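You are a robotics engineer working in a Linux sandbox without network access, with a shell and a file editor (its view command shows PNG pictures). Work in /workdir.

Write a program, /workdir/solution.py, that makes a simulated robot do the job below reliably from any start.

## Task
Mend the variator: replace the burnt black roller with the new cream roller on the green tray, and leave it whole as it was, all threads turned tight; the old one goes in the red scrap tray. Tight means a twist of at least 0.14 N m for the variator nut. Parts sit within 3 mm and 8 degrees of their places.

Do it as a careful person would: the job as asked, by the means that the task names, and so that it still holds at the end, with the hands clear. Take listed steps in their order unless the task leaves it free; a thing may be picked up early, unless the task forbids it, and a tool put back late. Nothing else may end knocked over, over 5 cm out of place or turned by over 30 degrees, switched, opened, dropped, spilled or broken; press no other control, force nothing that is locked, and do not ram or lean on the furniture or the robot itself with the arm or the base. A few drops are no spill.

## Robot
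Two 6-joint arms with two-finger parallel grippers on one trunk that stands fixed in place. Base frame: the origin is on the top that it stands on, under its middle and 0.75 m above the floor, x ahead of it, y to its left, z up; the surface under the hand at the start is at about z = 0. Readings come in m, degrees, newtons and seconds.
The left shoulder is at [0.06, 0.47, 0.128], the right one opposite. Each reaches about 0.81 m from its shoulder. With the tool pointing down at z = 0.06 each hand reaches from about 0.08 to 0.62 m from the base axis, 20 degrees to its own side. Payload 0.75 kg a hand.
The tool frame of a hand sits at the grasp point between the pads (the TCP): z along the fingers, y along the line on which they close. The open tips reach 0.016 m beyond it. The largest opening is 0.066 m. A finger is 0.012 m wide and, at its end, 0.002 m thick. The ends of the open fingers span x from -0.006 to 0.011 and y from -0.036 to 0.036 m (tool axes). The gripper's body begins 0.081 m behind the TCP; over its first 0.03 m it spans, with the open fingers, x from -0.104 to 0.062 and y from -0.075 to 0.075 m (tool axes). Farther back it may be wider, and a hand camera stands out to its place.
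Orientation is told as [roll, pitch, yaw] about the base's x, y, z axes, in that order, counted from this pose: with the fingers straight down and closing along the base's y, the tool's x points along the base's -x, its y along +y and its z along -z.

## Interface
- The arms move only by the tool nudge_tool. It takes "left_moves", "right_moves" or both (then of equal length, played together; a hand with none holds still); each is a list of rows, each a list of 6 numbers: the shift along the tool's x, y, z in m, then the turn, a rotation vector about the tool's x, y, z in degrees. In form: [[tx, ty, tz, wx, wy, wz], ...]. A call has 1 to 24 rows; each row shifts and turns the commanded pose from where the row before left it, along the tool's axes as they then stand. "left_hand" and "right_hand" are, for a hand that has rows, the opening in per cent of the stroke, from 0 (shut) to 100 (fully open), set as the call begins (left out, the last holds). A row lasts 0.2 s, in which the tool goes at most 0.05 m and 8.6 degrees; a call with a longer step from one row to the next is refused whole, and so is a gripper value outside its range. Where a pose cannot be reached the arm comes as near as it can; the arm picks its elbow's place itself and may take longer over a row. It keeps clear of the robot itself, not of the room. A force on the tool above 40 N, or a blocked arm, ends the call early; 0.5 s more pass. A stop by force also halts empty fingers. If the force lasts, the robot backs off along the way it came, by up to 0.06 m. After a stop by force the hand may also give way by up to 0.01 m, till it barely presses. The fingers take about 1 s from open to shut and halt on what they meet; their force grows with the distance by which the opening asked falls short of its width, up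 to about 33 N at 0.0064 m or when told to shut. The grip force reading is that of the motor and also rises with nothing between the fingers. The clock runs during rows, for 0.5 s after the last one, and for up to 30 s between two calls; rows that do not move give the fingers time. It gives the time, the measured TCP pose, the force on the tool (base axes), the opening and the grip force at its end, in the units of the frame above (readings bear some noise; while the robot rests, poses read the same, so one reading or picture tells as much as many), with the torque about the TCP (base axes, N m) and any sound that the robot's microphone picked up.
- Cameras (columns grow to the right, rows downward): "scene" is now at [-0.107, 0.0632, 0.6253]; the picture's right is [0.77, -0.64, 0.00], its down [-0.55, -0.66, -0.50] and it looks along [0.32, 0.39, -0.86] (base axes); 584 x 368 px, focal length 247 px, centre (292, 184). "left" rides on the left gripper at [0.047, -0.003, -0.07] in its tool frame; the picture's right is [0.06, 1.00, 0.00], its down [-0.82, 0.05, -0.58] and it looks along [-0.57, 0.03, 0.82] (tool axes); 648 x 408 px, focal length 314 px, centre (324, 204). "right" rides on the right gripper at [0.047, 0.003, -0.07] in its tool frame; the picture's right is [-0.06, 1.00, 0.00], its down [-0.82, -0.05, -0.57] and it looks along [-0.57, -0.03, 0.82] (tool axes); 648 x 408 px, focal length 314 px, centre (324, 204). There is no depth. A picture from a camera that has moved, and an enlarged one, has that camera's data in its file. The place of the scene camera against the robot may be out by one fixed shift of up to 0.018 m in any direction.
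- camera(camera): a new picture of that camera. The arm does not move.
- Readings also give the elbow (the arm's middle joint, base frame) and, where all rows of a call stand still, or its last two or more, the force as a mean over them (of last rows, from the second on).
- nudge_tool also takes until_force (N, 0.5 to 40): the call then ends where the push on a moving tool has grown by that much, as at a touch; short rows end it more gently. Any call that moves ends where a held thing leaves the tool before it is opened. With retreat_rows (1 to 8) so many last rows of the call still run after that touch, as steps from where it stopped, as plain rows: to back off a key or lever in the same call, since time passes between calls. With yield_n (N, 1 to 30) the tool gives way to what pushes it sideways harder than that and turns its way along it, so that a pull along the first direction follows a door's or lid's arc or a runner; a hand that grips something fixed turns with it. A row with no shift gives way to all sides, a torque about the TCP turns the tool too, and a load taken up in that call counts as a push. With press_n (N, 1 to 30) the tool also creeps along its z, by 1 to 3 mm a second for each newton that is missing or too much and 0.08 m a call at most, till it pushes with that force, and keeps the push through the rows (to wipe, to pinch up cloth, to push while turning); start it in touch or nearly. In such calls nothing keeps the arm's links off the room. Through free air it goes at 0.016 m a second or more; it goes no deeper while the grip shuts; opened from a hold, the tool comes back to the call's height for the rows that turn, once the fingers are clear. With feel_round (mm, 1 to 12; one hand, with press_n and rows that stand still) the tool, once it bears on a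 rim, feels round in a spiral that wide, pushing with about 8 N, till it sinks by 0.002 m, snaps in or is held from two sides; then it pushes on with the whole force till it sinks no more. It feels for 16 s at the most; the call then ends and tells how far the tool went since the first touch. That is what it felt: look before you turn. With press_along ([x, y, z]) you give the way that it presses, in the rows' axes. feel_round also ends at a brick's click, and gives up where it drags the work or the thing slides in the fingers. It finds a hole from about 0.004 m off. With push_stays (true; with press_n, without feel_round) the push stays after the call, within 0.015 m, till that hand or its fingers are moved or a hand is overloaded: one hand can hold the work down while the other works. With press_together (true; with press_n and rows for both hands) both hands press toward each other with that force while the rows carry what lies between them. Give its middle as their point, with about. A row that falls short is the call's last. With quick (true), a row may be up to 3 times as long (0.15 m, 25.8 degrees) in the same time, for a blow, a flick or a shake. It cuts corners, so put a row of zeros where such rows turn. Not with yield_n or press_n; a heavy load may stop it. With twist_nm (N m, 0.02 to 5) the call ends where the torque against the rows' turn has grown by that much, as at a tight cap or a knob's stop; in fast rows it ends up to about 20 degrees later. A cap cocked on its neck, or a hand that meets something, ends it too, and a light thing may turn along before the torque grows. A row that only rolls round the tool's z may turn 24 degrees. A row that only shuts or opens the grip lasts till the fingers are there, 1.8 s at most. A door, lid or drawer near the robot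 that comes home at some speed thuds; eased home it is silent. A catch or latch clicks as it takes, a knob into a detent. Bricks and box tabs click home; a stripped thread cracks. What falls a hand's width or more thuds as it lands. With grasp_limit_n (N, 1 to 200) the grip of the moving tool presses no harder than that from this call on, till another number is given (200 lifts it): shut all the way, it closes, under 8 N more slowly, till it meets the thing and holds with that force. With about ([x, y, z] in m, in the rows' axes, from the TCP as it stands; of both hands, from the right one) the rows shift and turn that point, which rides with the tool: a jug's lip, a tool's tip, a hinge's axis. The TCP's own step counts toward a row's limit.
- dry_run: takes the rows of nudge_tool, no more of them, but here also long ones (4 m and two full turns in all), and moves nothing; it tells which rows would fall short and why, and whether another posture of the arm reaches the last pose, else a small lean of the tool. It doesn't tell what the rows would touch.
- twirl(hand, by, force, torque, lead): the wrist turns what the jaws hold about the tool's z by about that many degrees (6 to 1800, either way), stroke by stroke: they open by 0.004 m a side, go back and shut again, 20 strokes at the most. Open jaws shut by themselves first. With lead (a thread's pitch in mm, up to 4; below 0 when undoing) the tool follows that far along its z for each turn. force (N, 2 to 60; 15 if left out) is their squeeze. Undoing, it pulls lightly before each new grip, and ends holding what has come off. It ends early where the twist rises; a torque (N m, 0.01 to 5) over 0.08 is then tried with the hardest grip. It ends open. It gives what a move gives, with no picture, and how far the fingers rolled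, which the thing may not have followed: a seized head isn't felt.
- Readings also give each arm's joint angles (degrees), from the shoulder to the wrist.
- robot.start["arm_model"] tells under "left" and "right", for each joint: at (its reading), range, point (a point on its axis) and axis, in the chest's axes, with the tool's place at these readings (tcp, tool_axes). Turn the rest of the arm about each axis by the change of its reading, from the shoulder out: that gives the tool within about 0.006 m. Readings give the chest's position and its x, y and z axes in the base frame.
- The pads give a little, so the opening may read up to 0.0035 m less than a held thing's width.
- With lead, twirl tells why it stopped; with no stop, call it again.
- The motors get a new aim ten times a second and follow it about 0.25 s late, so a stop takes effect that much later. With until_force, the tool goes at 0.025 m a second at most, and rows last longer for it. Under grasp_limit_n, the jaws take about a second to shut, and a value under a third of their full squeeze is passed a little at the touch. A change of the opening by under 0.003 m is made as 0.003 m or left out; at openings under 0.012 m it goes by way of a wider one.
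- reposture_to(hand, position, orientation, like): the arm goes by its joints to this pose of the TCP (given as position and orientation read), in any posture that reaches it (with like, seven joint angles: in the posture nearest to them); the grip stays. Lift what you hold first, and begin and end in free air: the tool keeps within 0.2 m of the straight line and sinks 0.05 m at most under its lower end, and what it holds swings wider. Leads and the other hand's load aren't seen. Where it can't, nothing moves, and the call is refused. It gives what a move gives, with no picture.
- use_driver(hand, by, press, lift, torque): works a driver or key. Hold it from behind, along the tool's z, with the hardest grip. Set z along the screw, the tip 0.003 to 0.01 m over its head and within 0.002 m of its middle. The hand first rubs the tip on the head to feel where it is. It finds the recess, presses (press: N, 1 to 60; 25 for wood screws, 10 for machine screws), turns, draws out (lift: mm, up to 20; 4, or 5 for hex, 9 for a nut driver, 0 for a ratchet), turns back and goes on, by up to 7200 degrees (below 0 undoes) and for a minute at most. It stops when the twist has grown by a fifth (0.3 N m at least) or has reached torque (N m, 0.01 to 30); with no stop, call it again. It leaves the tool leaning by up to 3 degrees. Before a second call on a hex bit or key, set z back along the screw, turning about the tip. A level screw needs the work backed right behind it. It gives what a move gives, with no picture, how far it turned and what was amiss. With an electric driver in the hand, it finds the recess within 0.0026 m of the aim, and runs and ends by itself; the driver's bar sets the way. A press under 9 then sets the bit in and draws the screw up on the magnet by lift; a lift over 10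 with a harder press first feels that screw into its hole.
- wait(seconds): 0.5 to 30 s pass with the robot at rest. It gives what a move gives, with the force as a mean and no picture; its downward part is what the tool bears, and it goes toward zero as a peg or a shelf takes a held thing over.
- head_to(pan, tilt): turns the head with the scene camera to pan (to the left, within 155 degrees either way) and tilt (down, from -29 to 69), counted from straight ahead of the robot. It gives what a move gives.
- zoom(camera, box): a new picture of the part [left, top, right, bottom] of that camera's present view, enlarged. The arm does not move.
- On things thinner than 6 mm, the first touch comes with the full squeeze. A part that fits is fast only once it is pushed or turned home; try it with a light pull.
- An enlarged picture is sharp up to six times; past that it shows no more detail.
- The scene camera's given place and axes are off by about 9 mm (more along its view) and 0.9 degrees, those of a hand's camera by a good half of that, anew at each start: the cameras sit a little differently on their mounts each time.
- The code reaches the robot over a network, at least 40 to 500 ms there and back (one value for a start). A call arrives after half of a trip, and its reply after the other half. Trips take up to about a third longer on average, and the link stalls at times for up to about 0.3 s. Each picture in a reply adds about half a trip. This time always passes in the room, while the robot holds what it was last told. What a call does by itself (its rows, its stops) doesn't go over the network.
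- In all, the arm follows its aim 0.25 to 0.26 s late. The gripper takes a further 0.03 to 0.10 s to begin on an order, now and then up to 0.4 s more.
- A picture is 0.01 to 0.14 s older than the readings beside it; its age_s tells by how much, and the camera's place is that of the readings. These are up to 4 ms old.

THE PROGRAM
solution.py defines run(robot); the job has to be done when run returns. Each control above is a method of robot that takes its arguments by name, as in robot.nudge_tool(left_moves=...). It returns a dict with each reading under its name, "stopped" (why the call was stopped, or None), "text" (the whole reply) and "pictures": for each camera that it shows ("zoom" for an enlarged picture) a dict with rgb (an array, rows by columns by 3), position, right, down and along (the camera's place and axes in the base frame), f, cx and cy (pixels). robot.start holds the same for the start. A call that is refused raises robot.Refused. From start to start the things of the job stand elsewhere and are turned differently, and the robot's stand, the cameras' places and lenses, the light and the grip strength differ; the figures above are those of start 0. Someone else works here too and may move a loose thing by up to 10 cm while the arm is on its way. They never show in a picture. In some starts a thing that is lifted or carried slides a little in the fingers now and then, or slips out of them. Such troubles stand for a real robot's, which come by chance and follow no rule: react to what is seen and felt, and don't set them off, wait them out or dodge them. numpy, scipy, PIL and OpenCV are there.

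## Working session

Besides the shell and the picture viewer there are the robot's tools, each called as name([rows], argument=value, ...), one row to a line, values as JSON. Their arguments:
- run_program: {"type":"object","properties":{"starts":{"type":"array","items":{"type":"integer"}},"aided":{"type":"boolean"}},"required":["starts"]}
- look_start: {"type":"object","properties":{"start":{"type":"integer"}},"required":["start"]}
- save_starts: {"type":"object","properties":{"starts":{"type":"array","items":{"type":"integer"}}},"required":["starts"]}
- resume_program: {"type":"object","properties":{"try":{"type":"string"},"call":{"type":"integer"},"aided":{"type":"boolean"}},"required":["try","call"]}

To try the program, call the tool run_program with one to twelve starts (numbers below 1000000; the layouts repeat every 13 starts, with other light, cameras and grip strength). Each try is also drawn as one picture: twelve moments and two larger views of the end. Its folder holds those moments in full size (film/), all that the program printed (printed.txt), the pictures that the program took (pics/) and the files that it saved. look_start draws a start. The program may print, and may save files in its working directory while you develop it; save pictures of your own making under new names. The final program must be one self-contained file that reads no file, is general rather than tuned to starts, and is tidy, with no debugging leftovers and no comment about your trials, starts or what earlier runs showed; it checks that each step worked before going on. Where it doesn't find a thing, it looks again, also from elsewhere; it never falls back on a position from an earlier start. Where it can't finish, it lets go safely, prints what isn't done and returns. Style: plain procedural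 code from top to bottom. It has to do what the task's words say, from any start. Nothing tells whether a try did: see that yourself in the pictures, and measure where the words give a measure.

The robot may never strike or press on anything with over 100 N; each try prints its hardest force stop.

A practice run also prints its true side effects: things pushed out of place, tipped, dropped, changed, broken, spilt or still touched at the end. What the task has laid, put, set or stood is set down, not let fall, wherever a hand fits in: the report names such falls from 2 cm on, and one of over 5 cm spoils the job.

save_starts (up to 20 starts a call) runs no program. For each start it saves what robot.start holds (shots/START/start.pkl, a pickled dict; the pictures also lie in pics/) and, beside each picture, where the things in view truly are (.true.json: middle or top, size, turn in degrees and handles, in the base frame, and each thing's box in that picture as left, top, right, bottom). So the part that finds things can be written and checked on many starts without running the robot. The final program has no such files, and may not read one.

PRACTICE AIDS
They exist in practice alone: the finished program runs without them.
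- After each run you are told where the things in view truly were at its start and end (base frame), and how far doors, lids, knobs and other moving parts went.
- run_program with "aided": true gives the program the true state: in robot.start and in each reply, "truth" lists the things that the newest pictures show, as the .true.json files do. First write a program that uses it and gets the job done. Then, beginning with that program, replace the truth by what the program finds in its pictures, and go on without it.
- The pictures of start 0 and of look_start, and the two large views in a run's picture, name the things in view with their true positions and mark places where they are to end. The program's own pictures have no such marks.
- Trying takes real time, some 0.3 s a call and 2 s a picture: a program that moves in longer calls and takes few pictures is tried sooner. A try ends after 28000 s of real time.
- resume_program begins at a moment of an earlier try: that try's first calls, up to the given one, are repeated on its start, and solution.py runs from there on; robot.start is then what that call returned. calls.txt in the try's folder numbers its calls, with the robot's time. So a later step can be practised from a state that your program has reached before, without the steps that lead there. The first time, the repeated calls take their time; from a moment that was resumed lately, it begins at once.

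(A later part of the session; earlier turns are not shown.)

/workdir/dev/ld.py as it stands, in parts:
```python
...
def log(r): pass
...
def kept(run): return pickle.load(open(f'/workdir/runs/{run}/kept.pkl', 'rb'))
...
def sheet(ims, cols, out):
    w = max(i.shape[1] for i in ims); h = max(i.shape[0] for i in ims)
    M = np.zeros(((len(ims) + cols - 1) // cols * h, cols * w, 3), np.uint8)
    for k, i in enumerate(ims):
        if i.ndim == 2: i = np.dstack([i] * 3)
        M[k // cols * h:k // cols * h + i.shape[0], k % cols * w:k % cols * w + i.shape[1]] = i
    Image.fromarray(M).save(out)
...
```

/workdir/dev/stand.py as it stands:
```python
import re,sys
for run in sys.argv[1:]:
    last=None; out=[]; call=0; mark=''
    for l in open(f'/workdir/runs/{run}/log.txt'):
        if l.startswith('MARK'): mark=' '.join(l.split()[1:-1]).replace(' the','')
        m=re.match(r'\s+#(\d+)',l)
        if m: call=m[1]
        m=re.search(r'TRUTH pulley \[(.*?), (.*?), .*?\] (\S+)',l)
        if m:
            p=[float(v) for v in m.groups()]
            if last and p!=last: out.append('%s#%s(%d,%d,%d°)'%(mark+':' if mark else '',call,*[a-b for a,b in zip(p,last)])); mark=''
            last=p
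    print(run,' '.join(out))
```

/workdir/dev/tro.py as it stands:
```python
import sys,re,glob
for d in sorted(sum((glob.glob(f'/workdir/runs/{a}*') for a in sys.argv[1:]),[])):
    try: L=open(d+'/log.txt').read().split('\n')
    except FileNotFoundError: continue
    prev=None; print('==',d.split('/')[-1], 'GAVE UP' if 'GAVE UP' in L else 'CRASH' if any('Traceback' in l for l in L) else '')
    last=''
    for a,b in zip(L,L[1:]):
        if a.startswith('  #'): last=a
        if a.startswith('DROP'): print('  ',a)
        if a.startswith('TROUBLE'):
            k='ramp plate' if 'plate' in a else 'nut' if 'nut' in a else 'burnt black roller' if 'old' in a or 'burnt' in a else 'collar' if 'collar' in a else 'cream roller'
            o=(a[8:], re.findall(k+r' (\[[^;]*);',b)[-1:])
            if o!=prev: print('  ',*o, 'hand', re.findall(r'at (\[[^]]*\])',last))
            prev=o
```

run_program(starts=[33,34,35,36,37,38,39,40,41,42,43,44], aided=true)

```text
start 33: the program ran to its end; ended at 299 s after 266 calls; force stops 0; side effects: none; picture: runs/034_start33/film.png
truly, at the start (base frame, m): variator pulley on its stand middle [0.3, 0.346, 0.045], turned -86.0 degrees; cream roller middle [0.225, 0.081, 0.014], turned -166.0 degrees; ramp plate middle [0.3, 0.346, 0.057], turned -86.0 degrees; variator nut middle [0.3, 0.346, 0.08], turned -86.0 degrees; scrap top [0.363, 0.151, 0.004], turned -88.0 degrees; clutch pressure plate middle [0.49, -0.328, 0.017], turned -80.0 degrees; cardboard scrap middle [0.53, -0.541, 0.001], turned -90.0 degrees; blue flat screwdriver middle [0.545, -0.361, 0.009], turned 93.0 degrees; worn brake shoe middle [0.475, -0.31, 0.013], turned 38.0 degrees; emery stick middle [0.394, -0.27, 0.003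], turned 8.0 degrees; gear lever middle [0.629, -0.365, 0.026], turned -88.0 degrees; primary gear middle [0.666, -0.446, 0.059], turned -12.0 degrees; starter motor middle [0.661, -0.363, 0.036], turned -117.0 degrees; clutch plate middle [0.618, -0.29, 0.039], turned -72.0 degrees; float bowl middle [0.425, -0.187, 0.018], turned -120.0 degrees; finned cylinder middle [0.688, -0.445, 0.022], turned 105.0 degrees
truly, at the end (base frame, m): variator pulley on its stand middle [0.3, 0.346, 0.045], turned -86.0 degrees; cream roller middle [0.303, 0.311, 0.04], turned -86.0 degrees; cream roller middle [0.332, 0.331, 0.04], turned -26.0 degrees; cream roller middle [0.297, 0.381, 0.04], turned 94.0 degrees; cream roller middle [0.268, 0.361, 0.04], turned 154.0 degrees; cream roller middle [0.225, 0.081, 0.014], turned -166.0 degrees; ramp plate middle [0.127, 0.295, 0.007], turned -128.0 degrees; spacer collar middle [0.221, 0.258, 0.005], turned -110.0 degrees; variator nut middle [0.3, 0.227, 0.007], turned -15.0 degrees; burnt black roller middle [0.288, 0.468, 0.01], turned -179.0 degrees; scrap top [0.363, 0.151, 0.004], turned -88.0 degrees; clutch pressure plate middle [0.49, -0.328, 0.017], turned -80.0 degrees; cardboard scrap middle [0.53, -0.541, 0.001], turned -90.0 degrees; blue flat screwdriver middle [0.545, -0.361, 0.009], turned 93.0 degrees; worn brake shoe middle [0.475, -0.31, 0.013], turned 38.0 degrees; emery stick middle [0.394, -0.27, 0.003], turned 8.0 degrees
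truly, parts that move: choke lever turns from 0 (shut) to 45 (open) degrees: -0 at the start, -0 to -0 on the way, -0 at the end
Could not put the burnt roller in the scrap tray yet: the red tray is not where it was
Could not put the burnt roller in the scrap tray yet: the old roller is not where it was
Could not put the burnt roller in the scrap tray yet: the old roller is not where it was
Could not put the burnt roller in the scrap tray yet: the old roller is not where it was
Could not put the burnt roller in the scrap tray yet: the old roller is not where it was
GAVE UP

start 34: the program ran to its end; ended at 505 s after 339 calls; force stops 0; side effects: none; picture: runs/034_start34/film.png
truly, at the start (base frame, m): variator pulley on its stand middle [0.138, 0.31, 0.045], turned -72.0 degrees; cream roller middle [0.19, 0.104, 0.014], turned 167.0 degrees; ramp plate middle [0.138, 0.31, 0.057], turned -72.0 degrees; variator nut middle [0.138, 0.31, 0.08], turned -72.0 degrees; scrap top [0.334, 0.153, 0.004], turned -82.0 degrees; clutch pressure plate middle [0.49, -0.328, 0.017], turned -80.0 degrees; cardboard scrap middle [0.53, -0.541, 0.001], turned -90.0 degrees; blue flat screwdriver middle [0.545, -0.361, 0.009], turned 93.0 degrees; worn brake shoe middle [0.475, -0.31, 0.013], turned 38.0 degrees; emery stick middle [0.394, -0.27, 0.003], turned 8.0 degrees; gear lever middle [0.629, -0.365, 0.026], turned -88.0 degrees; primary gear middle [0.666, -0.446, 0.059], turned -12.0 degrees; starter motor middle [0.661, -0.363, 0.036], turned -117.0 degrees; clutch plate middle [0.618, -0.29, 0.039], turned -72.0 degrees; green wire middle [0.461, 0.581, 0.078]; float bowl middle [0.425, -0.187, 0.018], turned -120.0 degrees
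truly, at the end (base frame, m): variator pulley on its stand middle [0.138, 0.31, 0.045], turned -72.0 degrees; cream roller middle [0.149, 0.276, 0.04], turned -72.0 degrees; cream roller middle [0.173, 0.303, 0.04], turned -12.0 degrees; cream roller middle [0.127, 0.344, 0.04], turned 108.0 degrees; cream roller middle [0.103, 0.317, 0.04], turned 168.0 degrees; cream roller middle [0.19, 0.104, 0.014], turned 167.0 degrees; ramp plate middle [0.263, 0.254, 0.007], turned -56.0 degrees; spacer collar middle [0.259, 0.359, 0.005], turned -39.0 degrees; variator nut middle [0.066, 0.209, 0.007], turned 1.0 degrees; burnt black roller middle [0.293, 0.399, 0.01], turned 171.0 degrees; scrap top [0.334, 0.153, 0.004], turned -82.0 degrees; clutch pressure plate middle [0.49, -0.328, 0.017], turned -80.0 degrees; cardboard scrap middle [0.53, -0.541, 0.001], turned -90.0 degrees; blue flat screwdriver middle [0.545, -0.361, 0.009], turned 93.0 degrees; worn brake shoe middle [0.475, -0.31, 0.013], turned 38.0 degrees; emery stick middle [0.394, -0.27, 0.003], turned 8.0 degrees
truly, parts that move: choke lever turns from 0 (shut) to 45 (open) degrees: -0 at the start, -0 to -0 on the way, -0 at the end
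Could not put the burnt roller in the scrap tray yet: the red tray is not where it was
Could not put the burnt roller in the scrap tray yet: the red tray is not where it was
Could not put the burnt roller in the scrap tray yet: the red tray is not where it was
Could not put the burnt roller in the scrap tray yet: the red tray is not where it was
Could not put the burnt roller in the scrap tray yet: the old roller slipped out of the fingers
GAVE UP

start 35: the program ran to its end; ended at 526 s after 379 calls; force stops 0; side effects: none; picture: runs/034_start35/film.png
truly, at the start (base frame, m): variator pulley on its stand middle [0.283, 0.322, 0.045], turned -55.0 degrees; cream roller middle [0.231, 0.112, 0.014], turned -166.0 degrees; ramp plate middle [0.283, 0.322, 0.057], turned -55.0 degrees; spacer collar middle [0.283, 0.322, 0.069], turned -55.0 degrees; variator nut middle [0.283, 0.322, 0.08], turned -55.0 degrees; scrap top [0.354, 0.161, 0.004], turned -90.0 degrees; clutch pressure plate middle [0.49, -0.328, 0.017], turned -80.0 degrees; cardboard scrap middle [0.53, -0.541, 0.001], turned -90.0 degrees; blue flat screwdriver middle [0.545, -0.361, 0.009], turned 93.0 degrees; worn brake shoe middle [0.475, -0.31, 0.013], turned 38.0 degrees; emery stick middle [0.394, -0.27, 0.003], turned 8.0 degrees; gear lever middle [0.629, -0.365, 0.026], turned -88.0 degrees; primary gear middle [0.666, -0.446, 0.059], turned -12.0 degrees; starter motor middle [0.661, -0.363, 0.036], turned -117.0 degrees; clutch plate middle [0.618, -0.29, 0.039], turned -72.0 degrees; float bowl middle [0.425, -0.187, 0.018], turned -120.0 degrees
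truly, at the end (base frame, m): variator pulley on its stand middle [0.283, 0.322, 0.045], turned -55.0 degrees; cream roller middle [0.304, 0.293, 0.04], turned -55.0 degrees; cream roller middle [0.262, 0.352, 0.04], turned 125.0 degrees; cream roller middle [0.248, 0.319, 0.04], turned -175.0 degrees; cream roller middle [0.231, 0.112, 0.014], turned -166.0 degrees; ramp plate middle [0.285, 0.463, 0.007], turned -24.0 degrees; spacer collar middle [0.182, 0.244, 0.005], turned -82.0 degrees; variator nut middle [0.243, 0.205, 0.007], turned -19.0 degrees; burnt black roller middle [0.119, 0.274, 0.01], turned 116.0 degrees; scrap top [0.354, 0.161, 0.004], turned -90.0 degrees; clutch pressure plate middle [0.49, -0.328, 0.017], turned -80.0 degrees; cardboard scrap middle [0.53, -0.541, 0.001], turned -90.0 degrees; blue flat screwdriver middle [0.545, -0.361, 0.009], turned 93.0 degrees; worn brake shoe middle [0.475, -0.31, 0.013], turned 38.0 degrees; emery stick middle [0.394, -0.27, 0.003], turned 8.0 degrees; gear lever middle [0.629, -0.365, 0.026], turned -88.0 degrees
Could not put the burnt roller in the scrap tray yet: the red tray is not where it was
Could not put the burnt roller in the scrap tray yet: the red tray is not where it was
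Could not put the burnt roller in the scrap tray yet: the red tray is not where it was
Could not put the burnt roller in the scrap tray yet: the red tray is not where it was
Could not put the burnt roller in the scrap tray yet: the red tray is not where it was
GAVE UP

start 36: the program ran to its end; ended at 672 s after 499 calls; force stops 0; side effects: none; picture: runs/034_start36/film.png
truly, at the start (base frame, m): variator pulley on its stand middle [0.18, 0.317, 0.045], turned -77.0 degrees; cream roller middle [0.208, 0.111, 0.014], turned -165.0 degrees; ramp plate middle [0.18, 0.317, 0.057], turned -77.0 degrees; variator nut middle [0.18, 0.317, 0.08], turned -77.0 degrees; scrap top [0.325, 0.141, 0.004], turned 177.0 degrees; clutch pressure plate middle [0.49, -0.328, 0.017], turned -80.0 degrees; cardboard scrap middle [0.53, -0.541, 0.001], turned -90.0 degrees; blue flat screwdriver middle [0.545, -0.361, 0.009], turned 93.0 degrees; worn brake shoe middle [0.475, -0.31, 0.013], turned 38.0 degrees; emery stick middle [0.394, -0.27, 0.003], turned 8.0 degrees; green wire middle [0.461, 0.581, 0.078]; gear lever middle [0.629, -0.365, 0.026], turned -88.0 degrees; primary gear middle [0.666, -0.446, 0.059], turned -12.0 degrees; starter motor middle [0.661, -0.363, 0.036], turned -117.0 degrees; clutch plate middle [0.618, -0.29, 0.039], turned -72.0 degrees; float bowl middle [0.425, -0.187, 0.018], turned -120.0 degrees
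truly, at the end (base frame, m): variator pulley on its stand middle [0.18, 0.317, 0.045], turned -77.0 degrees; ramp plate middle [0.18, 0.317, 0.057], turned -77.0 degrees; spacer collar middle [0.18, 0.318, 0.069], turned -77.0 degrees; variator nut middle [0.18, 0.317, 0.08], turned 137.0 degrees; burnt black roller middle [0.335, 0.137, 0.014], turned 0.0 degrees; scrap top [0.325, 0.141, 0.004], turned 177.0 degrees; clutch pressure plate middle [0.49, -0.328, 0.017], turned -80.0 degrees; cardboard scrap middle [0.53, -0.541, 0.001], turned -90.0 degrees; blue flat screwdriver middle [0.545, -0.361, 0.009], turned 93.0 degrees; worn brake shoe middle [0.475, -0.31, 0.013], turned 38.0 degrees; emery stick middle [0.394, -0.27, 0.003], turned 8.0 degrees; green wire middle [0.461, 0.581, 0.078]; gear lever middle [0.629, -0.365, 0.026], turned -88.0 degrees; primary gear middle [0.666, -0.446, 0.059], turned -12.0 degrees; starter motor middle [0.661, -0.363, 0.036], turned -117.0 degrees; clutch plate middle [0.618, -0.29, 0.039], turned -72.0 degrees
truly, parts that move: choke lever turns from 0 (shut) to 45 (open) degrees: -0 at the start, -0 to -0 on the way, -0 at the end
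Could not put the burnt roller in the scrap tray yet: the red tray is not where it was
Could not put the burnt roller in the scrap tray yet: the old roller is not where it was
DONE

start 37: the program ran to its end; ended at 664 s after 453 calls; force stops 0; side effects: none; picture: runs/034_start37/film.png
truly, at the start (base frame, m): variator pulley on its stand middle [0.202, 0.303, 0.045], turned -103.0 degrees; cream roller middle [0.23, 0.087, 0.014], turned -168.0 degrees; ramp plate middle [0.202, 0.303, 0.057], turned -103.0 degrees; variator nut middle [0.202, 0.303, 0.08], turned -103.0 degrees; scrap top [0.353, 0.156, 0.004], turned -97.0 degrees; clutch pressure plate middle [0.49, -0.328, 0.017], turned -80.0 degrees; cardboard scrap middle [0.53, -0.541, 0.001], turned -90.0 degrees; blue flat screwdriver middle [0.545, -0.361, 0.009], turned 93.0 degrees; worn brake shoe middle [0.475, -0.31, 0.013], turned 38.0 degrees; green wire middle [0.461, 0.581, 0.078]; emery stick middle [0.394, -0.27, 0.003], turned 8.0 degrees; gear lever middle [0.629, -0.365, 0.026], turned -88.0 degrees; primary gear middle [0.666, -0.446, 0.059], turned -12.0 degrees; starter motor middle [0.661, -0.363, 0.036], turned -117.0 degrees; clutch plate middle [0.618, -0.29, 0.039], turned -72.0 degrees; steel brake shoe middle [0.517, 0.22, 0.051], turned 45.0 degrees
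truly, at the end (base frame, m): variator pulley on its stand middle [0.202, 0.303, 0.045], turned -103.0 degrees; ramp plate middle [0.203, 0.303, 0.057], turned -103.0 degrees; spacer collar middle [0.203, 0.303, 0.069], turned -103.0 degrees; variator nut middle [0.202, 0.303, 0.08], turned 133.0 degrees; burnt black roller middle [0.358, 0.154, 0.014], turned -5.0 degrees; scrap top [0.353, 0.156, 0.004], turned -97.0 degrees; clutch pressure plate middle [0.49, -0.328, 0.017], turned -80.0 degrees; cardboard scrap middle [0.53, -0.541, 0.001], turned -90.0 degrees; blue flat screwdriver middle [0.545, -0.361, 0.009], turned 93.0 degrees; green wire middle [0.461, 0.581, 0.078]; worn brake shoe middle [0.475, -0.31, 0.013], turned 38.0 degrees; emery stick middle [0.394, -0.27, 0.003], turned 8.0 degrees; gear lever middle [0.629, -0.365, 0.026], turned -88.0 degrees; primary gear middle [0.666, -0.446, 0.059], turned -12.0 degrees; steel brake shoe middle [0.517, 0.22, 0.051], turned 45.0 degrees; starter motor middle [0.661, -0.363, 0.036], turned -117.0 degrees
truly, parts that move: fuel tap lever turns from 0 (shut) to 90 (open) degrees: 0 at the start, 0 to 0 on the way, 0 at the end; choke lever turns from 0 (shut) to 45 (open) degrees: -0 at the start, -0 to -0 on the way, -0 at the end
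DONE

start 38: the program ran to its end; ended at 548 s after 447 calls; force stops 0; side effects: none; picture: runs/034_start38/film.png
truly, at the start (base frame, m): variator pulley on its stand middle [0.208, 0.314, 0.045], turned -40.0 degrees; cream roller middle [0.219, 0.117, 0.014], turned -151.0 degrees; ramp plate middle [0.208, 0.314, 0.057], turned -40.0 degrees; variator nut middle [0.208, 0.314, 0.08], turned -40.0 degrees; scrap top [0.357, 0.148, 0.004], turned -80.0 degrees; clutch pressure plate middle [0.49, -0.328, 0.017], turned -80.0 degrees; cardboard scrap middle [0.53, -0.541, 0.001], turned -90.0 degrees; blue flat screwdriver middle [0.545, -0.361, 0.009], turned 93.0 degrees; worn brake shoe middle [0.475, -0.31, 0.013], turned 38.0 degrees; emery stick middle [0.394, -0.27, 0.003], turned 8.0 degrees; primary gear middle [0.666, -0.446, 0.059], turned -12.0 degrees; starter motor middle [0.661, -0.363, 0.036], turned -117.0 degrees; clutch plate middle [0.618, -0.29, 0.039], turned -72.0 degrees; green wire middle [0.461, 0.581, 0.078]; float bowl middle [0.425, -0.187, 0.018], turned -120.0 degrees; finned cylinder middle [0.688, -0.445, 0.022], turned 105.0 degrees
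truly, at the end (base frame, m): variator pulley on its stand middle [0.203, 0.314, 0.045], turned -44.0 degrees; ramp plate middle [0.203, 0.314, 0.057], turned -45.0 degrees; spacer collar middle [0.203, 0.314, 0.069], turned -43.0 degrees; variator nut middle [0.203, 0.314, 0.08], turned -156.0 degrees; burnt black roller middle [0.354, 0.146, 0.014], turned -2.0 degrees; scrap top [0.357, 0.148, 0.004], turned -80.0 degrees; clutch pressure plate middle [0.49, -0.328, 0.017], turned -80.0 degrees; cardboard scrap middle [0.53, -0.541, 0.001], turned -90.0 degrees; blue flat screwdriver middle [0.545, -0.361, 0.009], turned 93.0 degrees; worn brake shoe middle [0.475, -0.31, 0.013], turned 38.0 degrees; emery stick middle [0.394, -0.27, 0.003], turned 8.0 degrees; primary gear middle [0.666, -0.446, 0.059], turned -12.0 degrees; starter motor middle [0.661, -0.363, 0.036], turned -117.0 degrees; clutch plate middle [0.618, -0.29, 0.039], turned -72.0 degrees; green wire middle [0.461, 0.581, 0.078]; float bowl middle [0.425, -0.187, 0.018], turned -120.0 degrees
truly, parts that move: choke lever turns from 0 (shut) to 45 (open) degrees: -0 at the start, -0 to -0 on the way, -0 at the end; fuel tap lever turns from 0 (shut) to 90 (open) degrees: 0 at the start, 0 to 0 on the way, 0 at the end
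DONE

start 39: the program ran to its end; ended at 464 s after 360 calls; force stops 0; side effects: none; picture: runs/034_start39/film.png
truly, at the start (base frame, m): variator pulley on its stand middle [0.315, 0.287, 0.045], turned -69.0 degrees; cream roller middle [0.209, 0.096, 0.014], turned -172.0 degrees; ramp plate middle [0.315, 0.287, 0.057], turned -69.0 degrees; spacer collar middle [0.315, 0.287, 0.069], turned -69.0 degrees; variator nut middle [0.315, 0.287, 0.08], turned -69.0 degrees; scrap top [0.326, 0.139, 0.004], turned -93.0 degrees; clutch pressure plate middle [0.49, -0.328, 0.017], turned -80.0 degrees; cardboard scrap middle [0.53, -0.541, 0.001], turned -90.0 degrees; blue flat screwdriver middle [0.545, -0.361, 0.009], turned 93.0 degrees; worn brake shoe middle [0.475, -0.31, 0.013], turned 38.0 degrees; emery stick middle [0.394, -0.27, 0.003], turned 8.0 degrees; gear lever middle [0.629, -0.365, 0.026], turned -88.0 degrees; primary gear middle [0.666, -0.446, 0.059], turned -12.0 degrees; starter motor middle [0.661, -0.363, 0.036], turned -117.0 degrees; clutch plate middle [0.618, -0.29, 0.039], turned -72.0 degrees; float bowl middle [0.425, -0.187, 0.018], turned -120.0 degrees
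truly, at the end (base frame, m): variator pulley on its stand middle [0.315, 0.287, 0.045], turned -69.0 degrees; cream roller middle [0.327, 0.254, 0.04], turned -69.0 degrees; cream roller middle [0.35, 0.281, 0.04], turned -9.0 degrees; cream roller middle [0.302, 0.32, 0.04], turned 111.0 degrees; cream roller middle [0.28, 0.292, 0.04], turned 171.0 degrees; cream roller middle [0.209, 0.096, 0.014], turned -172.0 degrees; ramp plate middle [0.173, 0.304, 0.007], turned -89.0 degrees; spacer collar middle [0.279, 0.409, 0.005], turned -49.0 degrees; variator nut middle [0.218, 0.208, 0.007], turned -27.0 degrees; burnt black roller middle [0.145, 0.21, 0.01], turned 110.0 degrees; scrap top [0.326, 0.139, 0.004], turned -93.0 degrees; clutch pressure plate middle [0.49, -0.328, 0.017], turned -80.0 degrees; cardboard scrap middle [0.53, -0.541, 0.001], turned -90.0 degrees; blue flat screwdriver middle [0.545, -0.361, 0.009], turned 93.0 degrees; worn brake shoe middle [0.475, -0.31, 0.013], turned 38.0 degrees; emery stick middle [0.394, -0.27, 0.003], turned 8.0 degrees
truly, parts that move: choke lever turns from 0 (shut) to 45 (open) degrees: -0 at the start, -0 to -0 on the way, -0 at the end
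Could not put the burnt roller in the scrap tray yet: the red tray is not where it was
Could not put the burnt roller in the scrap tray yet: the old roller is not where it was
Could not put the burnt roller in the scrap tray yet: the red tray is not where it was
Could not put the burnt roller in the scrap tray yet: the red tray is not where it was
Could not put the burnt roller in the scrap tray yet: the red tray is not where it was
GAVE UP

start 40: the program ran to its end; ended at 722 s after 456 calls; force stops 0; side effects: none; picture: runs/034_start40/film.png
truly, at the start (base frame, m): variator pulley on its stand middle [0.305, 0.31, 0.045], turned -86.0 degrees; cream roller middle [0.207, 0.102, 0.014], turned 156.0 degrees; ramp plate middle [0.305, 0.31, 0.057], turned -86.0 degrees; variator nut middle [0.305, 0.31, 0.08], turned -86.0 degrees; scrap top [0.359, 0.154, 0.004], turned -173.0 degrees; clutch pressure plate middle [0.49, -0.328, 0.017], turned -80.0 degrees; cardboard scrap middle [0.53, -0.541, 0.001], turned -90.0 degrees; blue flat screwdriver middle [0.545, -0.361, 0.009], turned 93.0 degrees; worn brake shoe middle [0.475, -0.31, 0.013], turned 38.0 degrees; emery stick middle [0.394, -0.27, 0.003], turned 8.0 degrees; gear lever middle [0.629, -0.365, 0.026], turned -88.0 degrees; primary gear middle [0.666, -0.446, 0.059], turned -12.0 degrees; starter motor middle [0.661, -0.363, 0.036], turned -117.0 degrees; clutch plate middle [0.618, -0.29, 0.039], turned -72.0 degrees; float bowl middle [0.425, -0.187, 0.018], turned -120.0 degrees; finned cylinder middle [0.688, -0.445, 0.022], turned 105.0 degrees
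truly, at the end (base frame, m): variator pulley on its stand middle [0.305, 0.311, 0.045], turned -86.0 degrees; cream roller middle [0.307, 0.275, 0.04], turned -87.0 degrees; cream roller middle [0.337, 0.295, 0.04], turned -27.0 degrees; cream roller middle [0.334, 0.33, 0.04], turned 34.0 degrees; ramp plate middle [0.305, 0.311, 0.057], turned -88.0 degrees; spacer collar middle [0.304, 0.311, 0.069], turned -88.0 degrees; variator nut middle [0.305, 0.311, 0.08], turned 160.0 degrees; burnt black roller middle [0.357, 0.15, 0.014], turned -2.0 degrees; scrap top [0.359, 0.154, 0.004], turned -173.0 degrees; clutch pressure plate middle [0.49, -0.328, 0.017], turned -80.0 degrees; cardboard scrap middle [0.53, -0.541, 0.001], turned -90.0 degrees; blue flat screwdriver middle [0.545, -0.361, 0.009], turned 93.0 degrees; worn brake shoe middle [0.475, -0.31, 0.013], turned 38.0 degrees; emery stick middle [0.394, -0.27, 0.003], turned 8.0 degrees; gear lever middle [0.629, -0.365, 0.026], turned -88.0 degrees; primary gear middle [0.666, -0.446, 0.059], turned -12.0 degrees
truly, parts that move: choke lever turns from 0 (shut) to 45 (open) degrees: -0 at the start, -0 to -0 on the way, -0 at the end; fuel tap lever turns from 0 (shut) to 90 (open) degrees: 0 at the start, 0 to 0 on the way, 0 at the end
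Could not fit the new roller yet: the new roller is not where it was
DONE

start 41: the program ran to its end; ended at 663 s after 479 calls; force stops 0; side effects: none; picture: runs/034_start41/film.png
truly, at the start (base frame, m): variator pulley on its stand middle [0.29, 0.28, 0.045], turned -89.0 degrees; cream roller middle [0.208, 0.126, 0.014], turned -155.0 degrees; ramp plate middle [0.29, 0.28, 0.057], turned -89.0 degrees; variator nut middle [0.29, 0.28, 0.08], turned -89.0 degrees; scrap top [0.351, 0.14, 0.004], turned 97.0 degrees; clutch pressure plate middle [0.49, -0.328, 0.017], turned -80.0 degrees; cardboard scrap middle [0.53, -0.541, 0.001], turned -90.0 degrees; blue flat screwdriver middle [0.545, -0.361, 0.009], turned 93.0 degrees; worn brake shoe middle [0.475, -0.31, 0.013], turned 38.0 degrees; emery stick middle [0.394, -0.27, 0.003], turned 8.0 degrees; gear lever middle [0.629, -0.365, 0.026], turned -88.0 degrees; primary gear middle [0.666, -0.446, 0.059], turned -12.0 degrees; starter motor middle [0.661, -0.363, 0.036], turned -117.0 degrees; clutch plate middle [0.618, -0.29, 0.039], turned -72.0 degrees; float bowl middle [0.425, -0.187, 0.018], turned -120.0 degrees; finned cylinder middle [0.688, -0.445, 0.022], turned 105.0 degrees
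truly, at the end (base frame, m): variator pulley on its stand middle [0.29, 0.28, 0.045], turned -89.0 degrees; cream roller middle [0.321, 0.262, 0.04], turned -30.0 degrees; cream roller middle [0.32, 0.298, 0.04], turned 31.0 degrees; ramp plate middle [0.29, 0.28, 0.057], turned -89.0 degrees; spacer collar middle [0.29, 0.28, 0.069], turned -90.0 degrees; variator nut middle [0.29, 0.28, 0.08], turned 156.0 degrees; burnt black roller middle [0.346, 0.138, 0.014], turned 1.0 degrees; scrap top [0.351, 0.14, 0.004], turned 97.0 degrees; clutch pressure plate middle [0.49, -0.328, 0.017], turned -80.0 degrees; cardboard scrap middle [0.53, -0.541, 0.001], turned -90.0 degrees; blue flat screwdriver middle [0.545, -0.361, 0.009], turned 93.0 degrees; worn brake shoe middle [0.475, -0.31, 0.013], turned 38.0 degrees; emery stick middle [0.394, -0.27, 0.003], turned 8.0 degrees; gear lever middle [0.629, -0.365, 0.026], turned -88.0 degrees; primary gear middle [0.666, -0.446, 0.059], turned -12.0 degrees; starter motor middle [0.661, -0.363, 0.036], turned -117.0 degrees
truly, parts that move: choke lever turns from 0 (shut) to 45 (open) degrees: -0 at the start, -0 to -0 on the way, -0 at the end; fuel tap lever turns from 0 (shut) to 90 (open) degrees: 0 at the start, 0 to 0 on the way, 0 at the end
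Could not screw on the nut yet: the nut slipped out of the fingers
DONE

start 42: the program ran to its end; ended at 617 s after 493 calls; force stops 0; side effects: none; picture: runs/034_start42/film.png
truly, at the start (base frame, m): variator pulley on its stand middle [0.159, 0.274, 0.045], turned -101.0 degrees; cream roller middle [0.204, 0.113, 0.014], turned -159.0 degrees; ramp plate middle [0.159, 0.274, 0.057], turned -101.0 degrees; variator nut middle [0.159, 0.274, 0.08], turned -101.0 degrees; scrap top [0.337, 0.14, 0.004], turned -101.0 degrees; clutch pressure plate middle [0.49, -0.328, 0.017], turned -80.0 degrees; cardboard scrap middle [0.53, -0.541, 0.001], turned -90.0 degrees; blue flat screwdriver middle [0.545, -0.361, 0.009], turned 93.0 degrees; worn brake shoe middle [0.475, -0.31, 0.013], turned 38.0 degrees; emery stick middle [0.394, -0.27, 0.003], turned 8.0 degrees; gear lever middle [0.629, -0.365, 0.026], turned -88.0 degrees; primary gear middle [0.666, -0.446, 0.059], turned -12.0 degrees; green wire middle [0.461, 0.581, 0.078]; starter motor middle [0.661, -0.363, 0.036], turned -117.0 degrees; clutch plate middle [0.618, -0.29, 0.039], turned -72.0 degrees; float bowl middle [0.425, -0.187, 0.018], turned -120.0 degrees
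truly, at the end (base frame, m): variator pulley on its stand middle [0.159, 0.274, 0.045], turned -101.0 degrees; ramp plate middle [0.159, 0.274, 0.057], turned -101.0 degrees; variator nut middle [0.159, 0.274, 0.08], turned 129.0 degrees; burnt black roller middle [0.334, 0.138, 0.014], turned 2.0 degrees; scrap top [0.337, 0.14, 0.004], turned -101.0 degrees; clutch pressure plate middle [0.49, -0.328, 0.017], turned -80.0 degrees; cardboard scrap middle [0.53, -0.541, 0.001], turned -90.0 degrees; blue flat screwdriver middle [0.545, -0.361, 0.009], turned 93.0 degrees; worn brake shoe middle [0.475, -0.31, 0.013], turned 38.0 degrees; emery stick middle [0.394, -0.27, 0.003], turned 8.0 degrees; gear lever middle [0.629, -0.365, 0.026], turned -88.0 degrees; primary gear middle [0.666, -0.446, 0.059], turned -12.0 degrees; green wire middle [0.461, 0.581, 0.078]; starter motor middle [0.661, -0.363, 0.036], turned -117.0 degrees; clutch plate middle [0.618, -0.29, 0.039], turned -72.0 degrees; steel brake shoe middle [0.517, 0.22, 0.051], turned 45.0 degrees
truly, parts that move: choke lever turns from 0 (shut) to 45 (open) degrees: -0 at the start, -0 to -0 on the way, -0 at the end; fuel tap lever turns from 0 (shut) to 90 (open) degrees: 0 at the start, 0 to 0 on the way, 0 at the end
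Could not put on the ramp plate yet: the plate slipped out of the fingers
DONE

start 43: the program ran to its end; ended at 670 s after 443 calls; force stops 0; side effects: none; picture: runs/034_start43/film.png
truly, at the start (base frame, m): variator pulley on its stand middle [0.253, 0.335, 0.045], turned -36.0 degrees; cream roller middle [0.213, 0.112, 0.014], turned 148.0 degrees; ramp plate middle [0.253, 0.335, 0.057], turned -36.0 degrees; variator nut middle [0.253, 0.335, 0.08], turned -36.0 degrees; scrap top [0.352, 0.177, 0.004], turned -77.0 degrees; clutch pressure plate middle [0.49, -0.328, 0.017], turned -80.0 degrees; cardboard scrap middle [0.53, -0.541, 0.001], turned -90.0 degrees; blue flat screwdriver middle [0.545, -0.361, 0.009], turned 93.0 degrees; worn brake shoe middle [0.475, -0.31, 0.013], turned 38.0 degrees; emery stick middle [0.394, -0.27, 0.003], turned 8.0 degrees; gear lever middle [0.629, -0.365, 0.026], turned -88.0 degrees; primary gear middle [0.666, -0.446, 0.059], turned -12.0 degrees; starter motor middle [0.661, -0.363, 0.036], turned -117.0 degrees; clutch plate middle [0.618, -0.29, 0.039], turned -72.0 degrees; float bowl middle [0.425, -0.187, 0.018], turned -120.0 degrees; finned cylinder middle [0.688, -0.445, 0.022], turned 105.0 degrees
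truly, at the end (base frame, m): variator pulley on its stand middle [0.253, 0.335, 0.045], turned -36.0 degrees; cream roller middle [0.282, 0.314, 0.04], turned -36.0 degrees; cream roller middle [0.285, 0.35, 0.04], turned 24.0 degrees; ramp plate middle [0.253, 0.335, 0.057], turned -36.0 degrees; variator nut middle [0.253, 0.335, 0.08], turned -144.0 degrees; burnt black roller middle [0.346, 0.175, 0.014], turned 1.0 degrees; scrap top [0.352, 0.177, 0.004], turned -77.0 degrees; clutch pressure plate middle [0.49, -0.328, 0.017], turned -80.0 degrees; cardboard scrap middle [0.53, -0.541, 0.001], turned -90.0 degrees; blue flat screwdriver middle [0.545, -0.361, 0.009], turned 93.0 degrees; worn brake shoe middle [0.475, -0.31, 0.013], turned 38.0 degrees; emery stick middle [0.394, -0.27, 0.003], turned 8.0 degrees; gear lever middle [0.629, -0.365, 0.026], turned -88.0 degrees; primary gear middle [0.666, -0.446, 0.059], turned -12.0 degrees; starter motor middle [0.661, -0.363, 0.036], turned -117.0 degrees; clutch plate middle [0.618, -0.29, 0.039], turned -72.0 degrees
truly, parts that move: choke lever turns from 0 (shut) to 45 (open) degrees: -0 at the start, -0 to -0 on the way, -0 at the end; fuel tap lever turns from 0 (shut) to 90 (open) degrees: 0 at the start, 0 to 0 on the way, 0 at the end
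DONE

start 44: the program ran to its end; ended at 419 s after 363 calls; force stops 0; side effects: none; picture: runs/034_start44/film.png
truly, at the start (base frame, m): variator pulley on its stand middle [0.224, 0.309, 0.045], turned -53.0 degrees; cream roller middle [0.223, 0.099, 0.014], turned -163.0 degrees; ramp plate middle [0.224, 0.309, 0.057], turned -53.0 degrees; variator nut middle [0.224, 0.309, 0.08], turned -53.0 degrees; scrap top [0.334, 0.145, 0.004], turned -89.0 degrees; clutch pressure plate middle [0.49, -0.328, 0.017], turned -80.0 degrees; cardboard scrap middle [0.53, -0.541, 0.001], turned -90.0 degrees; blue flat screwdriver middle [0.545, -0.361, 0.009], turned 93.0 degrees; worn brake shoe middle [0.475, -0.31, 0.013], turned 38.0 degrees; emery stick middle [0.394, -0.27, 0.003], turned 8.0 degrees; green wire middle [0.461, 0.581, 0.078]; gear lever middle [0.629, -0.365, 0.026], turned -88.0 degrees; primary gear middle [0.666, -0.446, 0.059], turned -12.0 degrees; starter motor middle [0.661, -0.363, 0.036], turned -117.0 degrees; clutch plate middle [0.618, -0.29, 0.039], turned -72.0 degrees; float bowl middle [0.425, -0.187, 0.018], turned -120.0 degrees
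truly, at the end (base frame, m): variator pulley on its stand middle [0.224, 0.309, 0.045], turned -53.0 degrees; cream roller middle [0.245, 0.281, 0.04], turned -53.0 degrees; cream roller middle [0.259, 0.314, 0.04], turned 7.0 degrees; cream roller middle [0.238, 0.342, 0.04], turned 67.0 degrees; cream roller middle [0.202, 0.337, 0.04], turned 127.0 degrees; cream roller middle [0.189, 0.304, 0.04], turned -173.0 degrees; cream roller middle [0.21, 0.276, 0.04], turned -109.0 degrees; ramp plate middle [0.236, 0.424, 0.014], turned -51.0 degrees; spacer collar middle [0.143, 0.213, 0.005], turned -80.0 degrees; variator nut middle [0.105, 0.271, 0.007], turned 10.0 degrees; burnt black roller middle [0.327, 0.144, 0.014], turned -1.0 degrees; scrap top [0.334, 0.145, 0.004], turned -89.0 degrees; clutch pressure plate middle [0.49, -0.328, 0.017], turned -80.0 degrees; cardboard scrap middle [0.53, -0.541, 0.001], turned -90.0 degrees; blue flat screwdriver middle [0.545, -0.361, 0.009], turned 93.0 degrees; worn brake shoe middle [0.475, -0.31, 0.013], turned 38.0 degrees
truly, parts that move: choke lever turns from 0 (shut) to 45 (open) degrees: -0 at the start, -0 to -0 on the way, -0 at the end; fuel tap lever turns from 0 (shut) to 90 (open) degrees: 0 at the start, 0 to 0 on the way, 0 at the end
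Could not put on the ramp plate yet: the plate slipped out of the fingers
Could not put on the ramp plate yet: the fingers did not close on the plate
Could not put on the ramp plate yet: the plate is not where it was
Could not put on the ramp plate yet: the fingers did not close on the plate
Could not put on the ramp plate yet: the plate is not where it was
GAVE UP
```

```bash
cd /workdir; python dev/tro.py 034 | cut -c1-220; for r in runs/034*; do echo $r $(grep 'TRAY' $r/log.txt | awk '{printf "%s %s; ", $2,$3}'); done; python dev/stand.py $(ls runs | grep ^034)
```

```text
== 034_start33 GAVE UP
   put the burnt roller in the scrap tray the red tray is not where it was ['[384.0, 162.0, 45.0] 0.0 92'] hand ['[380.5, 155.5, 62.0]']
   put the burnt roller in the scrap tray the old roller is not where it was ['[288.0, 468.0, 10.0] -179.0 90'] hand ['[383.2, 156.3, 132.7]']
== 034_start34 GAVE UP
   put the burnt roller in the scrap tray the red tray is not where it was ['[359.0, 164.0, 44.0] -2.0 91'] hand ['[356.8, 165.1, 61.5]']
   put the burnt roller in the scrap tray the red tray is not where it was ['[331.0, 155.0, 47.0] -2.0 91'] hand ['[330.4, 156.4, 62.7]']
   put the burnt roller in the scrap tray the red tray is not where it was ['[331.0, 153.0, 47.0] -2.0 90'] hand ['[330.0, 154.1, 62.9]']
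   put the burnt roller in the scrap tray the red tray is not where it was ['[330.0, 155.0, 44.0] -1.0 91'] hand ['[328.4, 156.2, 61.7]']
   put the burnt roller in the scrap tray the old roller slipped out of the fingers ['[293.0, 399.0, 10.0] 171.0 90'] hand ['[269.8, 363.7, 62.2]']
== 034_start35 GAVE UP
   put the burnt roller in the scrap tray the red tray is not where it was ['[347.0, 163.0, 45.0] 4.0 91'] hand ['[348.3, 167.5, 61.7]']
   put the burnt roller in the scrap tray the red tray is not where it was ['[347.0, 164.0, 43.0] 4.0 92'] hand ['[348.8, 169.0, 61.7]']
   put the burnt roller in the scrap tray the red tray is not where it was ['[349.0, 163.0, 43.0] 5.0 91'] hand ['[349.8, 167.9, 61.3]']
   put the burnt roller in the scrap tray the red tray is not where it was ['[347.0, 164.0, 45.0] 5.0 92'] hand ['[348.4, 169.0, 61.6]']
   put the burnt roller in the scrap tray the red tray is not where it was ['[349.0, 164.0, 45.0] 5.0 92'] hand ['[350.0, 168.4, 61.8]']
== 034_start36 
   put the burnt roller in the scrap tray the red tray is not where it was ['[340.0, 142.0, 44.0] 1.0 92'] hand ['[338.5, 142.0, 62.8]']
   put the burnt roller in the scrap tray the old roller is not where it was ['[300.0, 280.0, 10.0] 142.0 90'] hand ['[340.1, 142.8, 132.6]']
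== 034_start37 
== 034_start38 
== 034_start39 GAVE UP
   put the burnt roller in the scrap tray the red tray is not where it was ['[320.0, 141.0, 43.0] 1.0 91'] hand ['[319.1, 141.9, 61.4]']
   put the burnt roller in the scrap tray the old roller is not where it was ['[103.0, 229.0, 10.0] -172.0 90'] hand ['[146.0, 212.6, 75.1]']
   put the burnt roller in the scrap tray the red tray is not where it was ['[322.0, 140.0, 45.0] 2.0 89'] hand ['[320.6, 141.0, 62.8]']
   put the burnt roller in the scrap tray the red tray is not where it was ['[324.0, 140.0, 44.0] 2.0 89'] hand ['[323.6, 141.1, 61.8]']
   put the burnt roller in the scrap tray the red tray is not where it was ['[325.0, 142.0, 47.0] 3.0 88'] hand ['[324.4, 142.7, 62.6]']
== 034_start40 
   fit the new roller the new roller is not where it was ['[207.0, 102.0, 14.0] 156.0 90'] hand ['[205.1, 101.2, 126.9]']
== 034_start41 
   screw on the nut the nut slipped out of the fingers ['[207.0, 263.0, 7.0] 26.0 0'] hand ['[215.4, 254.6, 86.4]']
== 034_start42 
   put on the ramp plate the plate slipped out of the fingers ['[242.0, 366.0, 7.0] -64.0 0'] hand ['[217.4, 339.2, 96.6]']
== 034_start43 
== 034_start44 GAVE UP
   put on the ramp plate the plate slipped out of the fingers ['[236.0, 424.0, 14.0] -51.0 8'] hand ['[219.8, 309.8, 126.3]']
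   put on the ramp plate the fingers did not close on the plate ['[236.0, 424.0, 14.0] -51.0 8'] hand ['[219.7, 306.6, 71.2]']
   put on the ramp plate the plate is not where it was ['[236.0, 424.0, 14.0] -51.0 8'] hand ['[222.6, 308.9, 125.5]']
   put on the ramp plate the fingers did not close on the plate ['[236.0, 424.0, 14.0] -51.0 8'] hand ['[219.6, 307.1, 71.4]']
   put on the ramp plate the plate is not where it was ['[236.0, 424.0, 14.0] -51.0 8'] hand ['[223.7, 307.1, 124.7]']
runs/034_start33 green 0.69; red 0.60; red 0.42; green 0.69; red 0.59; red 0.79; red 0.74; red 0.70; red 0.68;
runs/034_start34 green 0.68; red 0.65; red 0.42; green 0.67; red 0.65; red 0.82; red 0.42; green 0.67; red 0.65; red 0.81; red 0.42; green 0.67; red 0.65; red 0.81; red 0.42; green 0.67; red 0.65;
runs/034_start35 green 0.71; red 0.61; red 0.42; green 0.72; red 0.61; red 0.69; red 0.42; green 0.71; red 0.61; red 0.68; red 0.42; green 0.72; red 0.61; red 0.69; red 0.42; green 0.72; red 0.61; red 0.69; red 0.42;
runs/034_start36 green 0.76; red 0.66; red 0.42; green 0.76; red 0.67; red 0.79; red 0.75; red 0.45; green 0.70; red 0.68;
runs/034_start37 green 0.79; red 0.67; red 0.43; green 0.68; red 0.66;
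runs/034_start38 green 0.70; red 0.67; red 0.50; green 0.72; red 0.69;
runs/034_start39 green 0.64; red 0.65; red 0.42; green 0.63; red 0.65; red 0.75; red 0.70; red 0.42; green 0.63; red 0.65; red 0.75; red 0.42; green 0.64; red 0.65; red 0.76; red 0.42;
runs/034_start40 green 0.67; red 0.69; red 0.44; green 0.72; red 0.69;
runs/034_start41 green 0.75; red 0.71; red 0.45; green 0.67; red 0.69;
runs/034_start42 green 0.80; red 0.69; red 0.49; green 0.70; red 0.70;
runs/034_start43 green 0.67; red 0.63; red 0.45; green 0.70; red 0.68;
runs/034_start44 green 0.76; red 0.69; red 0.44; green 0.67; green 0.83; red 0.64; green 0.83; red 0.65;
034_start33 
034_start34 
034_start35 
034_start36 
034_start37 
034_start38 take off nut:#91(-5,0,-4°)
034_start39 
034_start40 put on ramp plate:#290(0,1,0°)
034_start41 
034_start42 
034_start43 
034_start44 
```

```bash
cd /workdir; cat > /tmp/a.py <<'E'
exec(open('/workdir/dev/ld.py').read())
import re
ims=[]
for run in ('034_start33','034_start34','034_start35','034_start39','034_start37','034_start43'):
    L=open(f'/workdir/runs/{run}/log.txt').read().split('\n')
    i=[k for k,l in enumerate(L) if 'TRAY red' in l and 'PIC' in L[k-1] and 'at [' in L[k-2] and k>20][0]
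    n=int(L[i-1].split()[1]); K=kept(run); ims.append(K[n]['rgb']); print(run,L[i-2][:100],L[i])
sheet(ims,2,'/tmp/s.png')
E
python /tmp/a.py
```

```text
034_start33   #184 t=226.5 at [380.5, 155.5, 62.0] slack [2.4, -3.4, 6.0] yaw -180.0/0.0 lean 1.0 F [-2.7, 3.3,    TRAY red 0.42 False
034_start34   #186 t=275.7 at [356.8, 165.1, 61.5] slack [4.1, -3.5, 6.5] yaw -180.0/0.2 lean 1.2 F [-2.4, 3.2,    TRAY red 0.42 False
034_start35   #185 t=259.9 at [348.3, 167.5, 61.7] slack [1.8, -4.8, 6.3] yaw -180.0/0.4 lean 1.1 F [-3.0, 3.2,    TRAY red 0.42 False
034_start39   #184 t=242.3 at [319.1, 141.9, 61.4] slack [1.3, -3.9, 6.6] yaw -180.0/0.3 lean 0.9 F [-2.2, 2.3,    TRAY red 0.42 False
034_start37   #189 t=285.4 at [356.3, 157.2, 61.2] slack [3.2, -2.6, 6.8] yaw -180.0/0.2 lean 0.9 F [-3.3, 2.6,    TRAY red 0.43 [361.5, 154.6, 4.0]
034_start43   #191 t=300.8 at [344.9, 177.6, 61.1] slack [0.8, -5.3, 6.9] yaw -180.0/0.5 lean 1.0 F [-3.3, 2.2,    TRAY red 0.45 [349.7, 176.3, 4.0]
```

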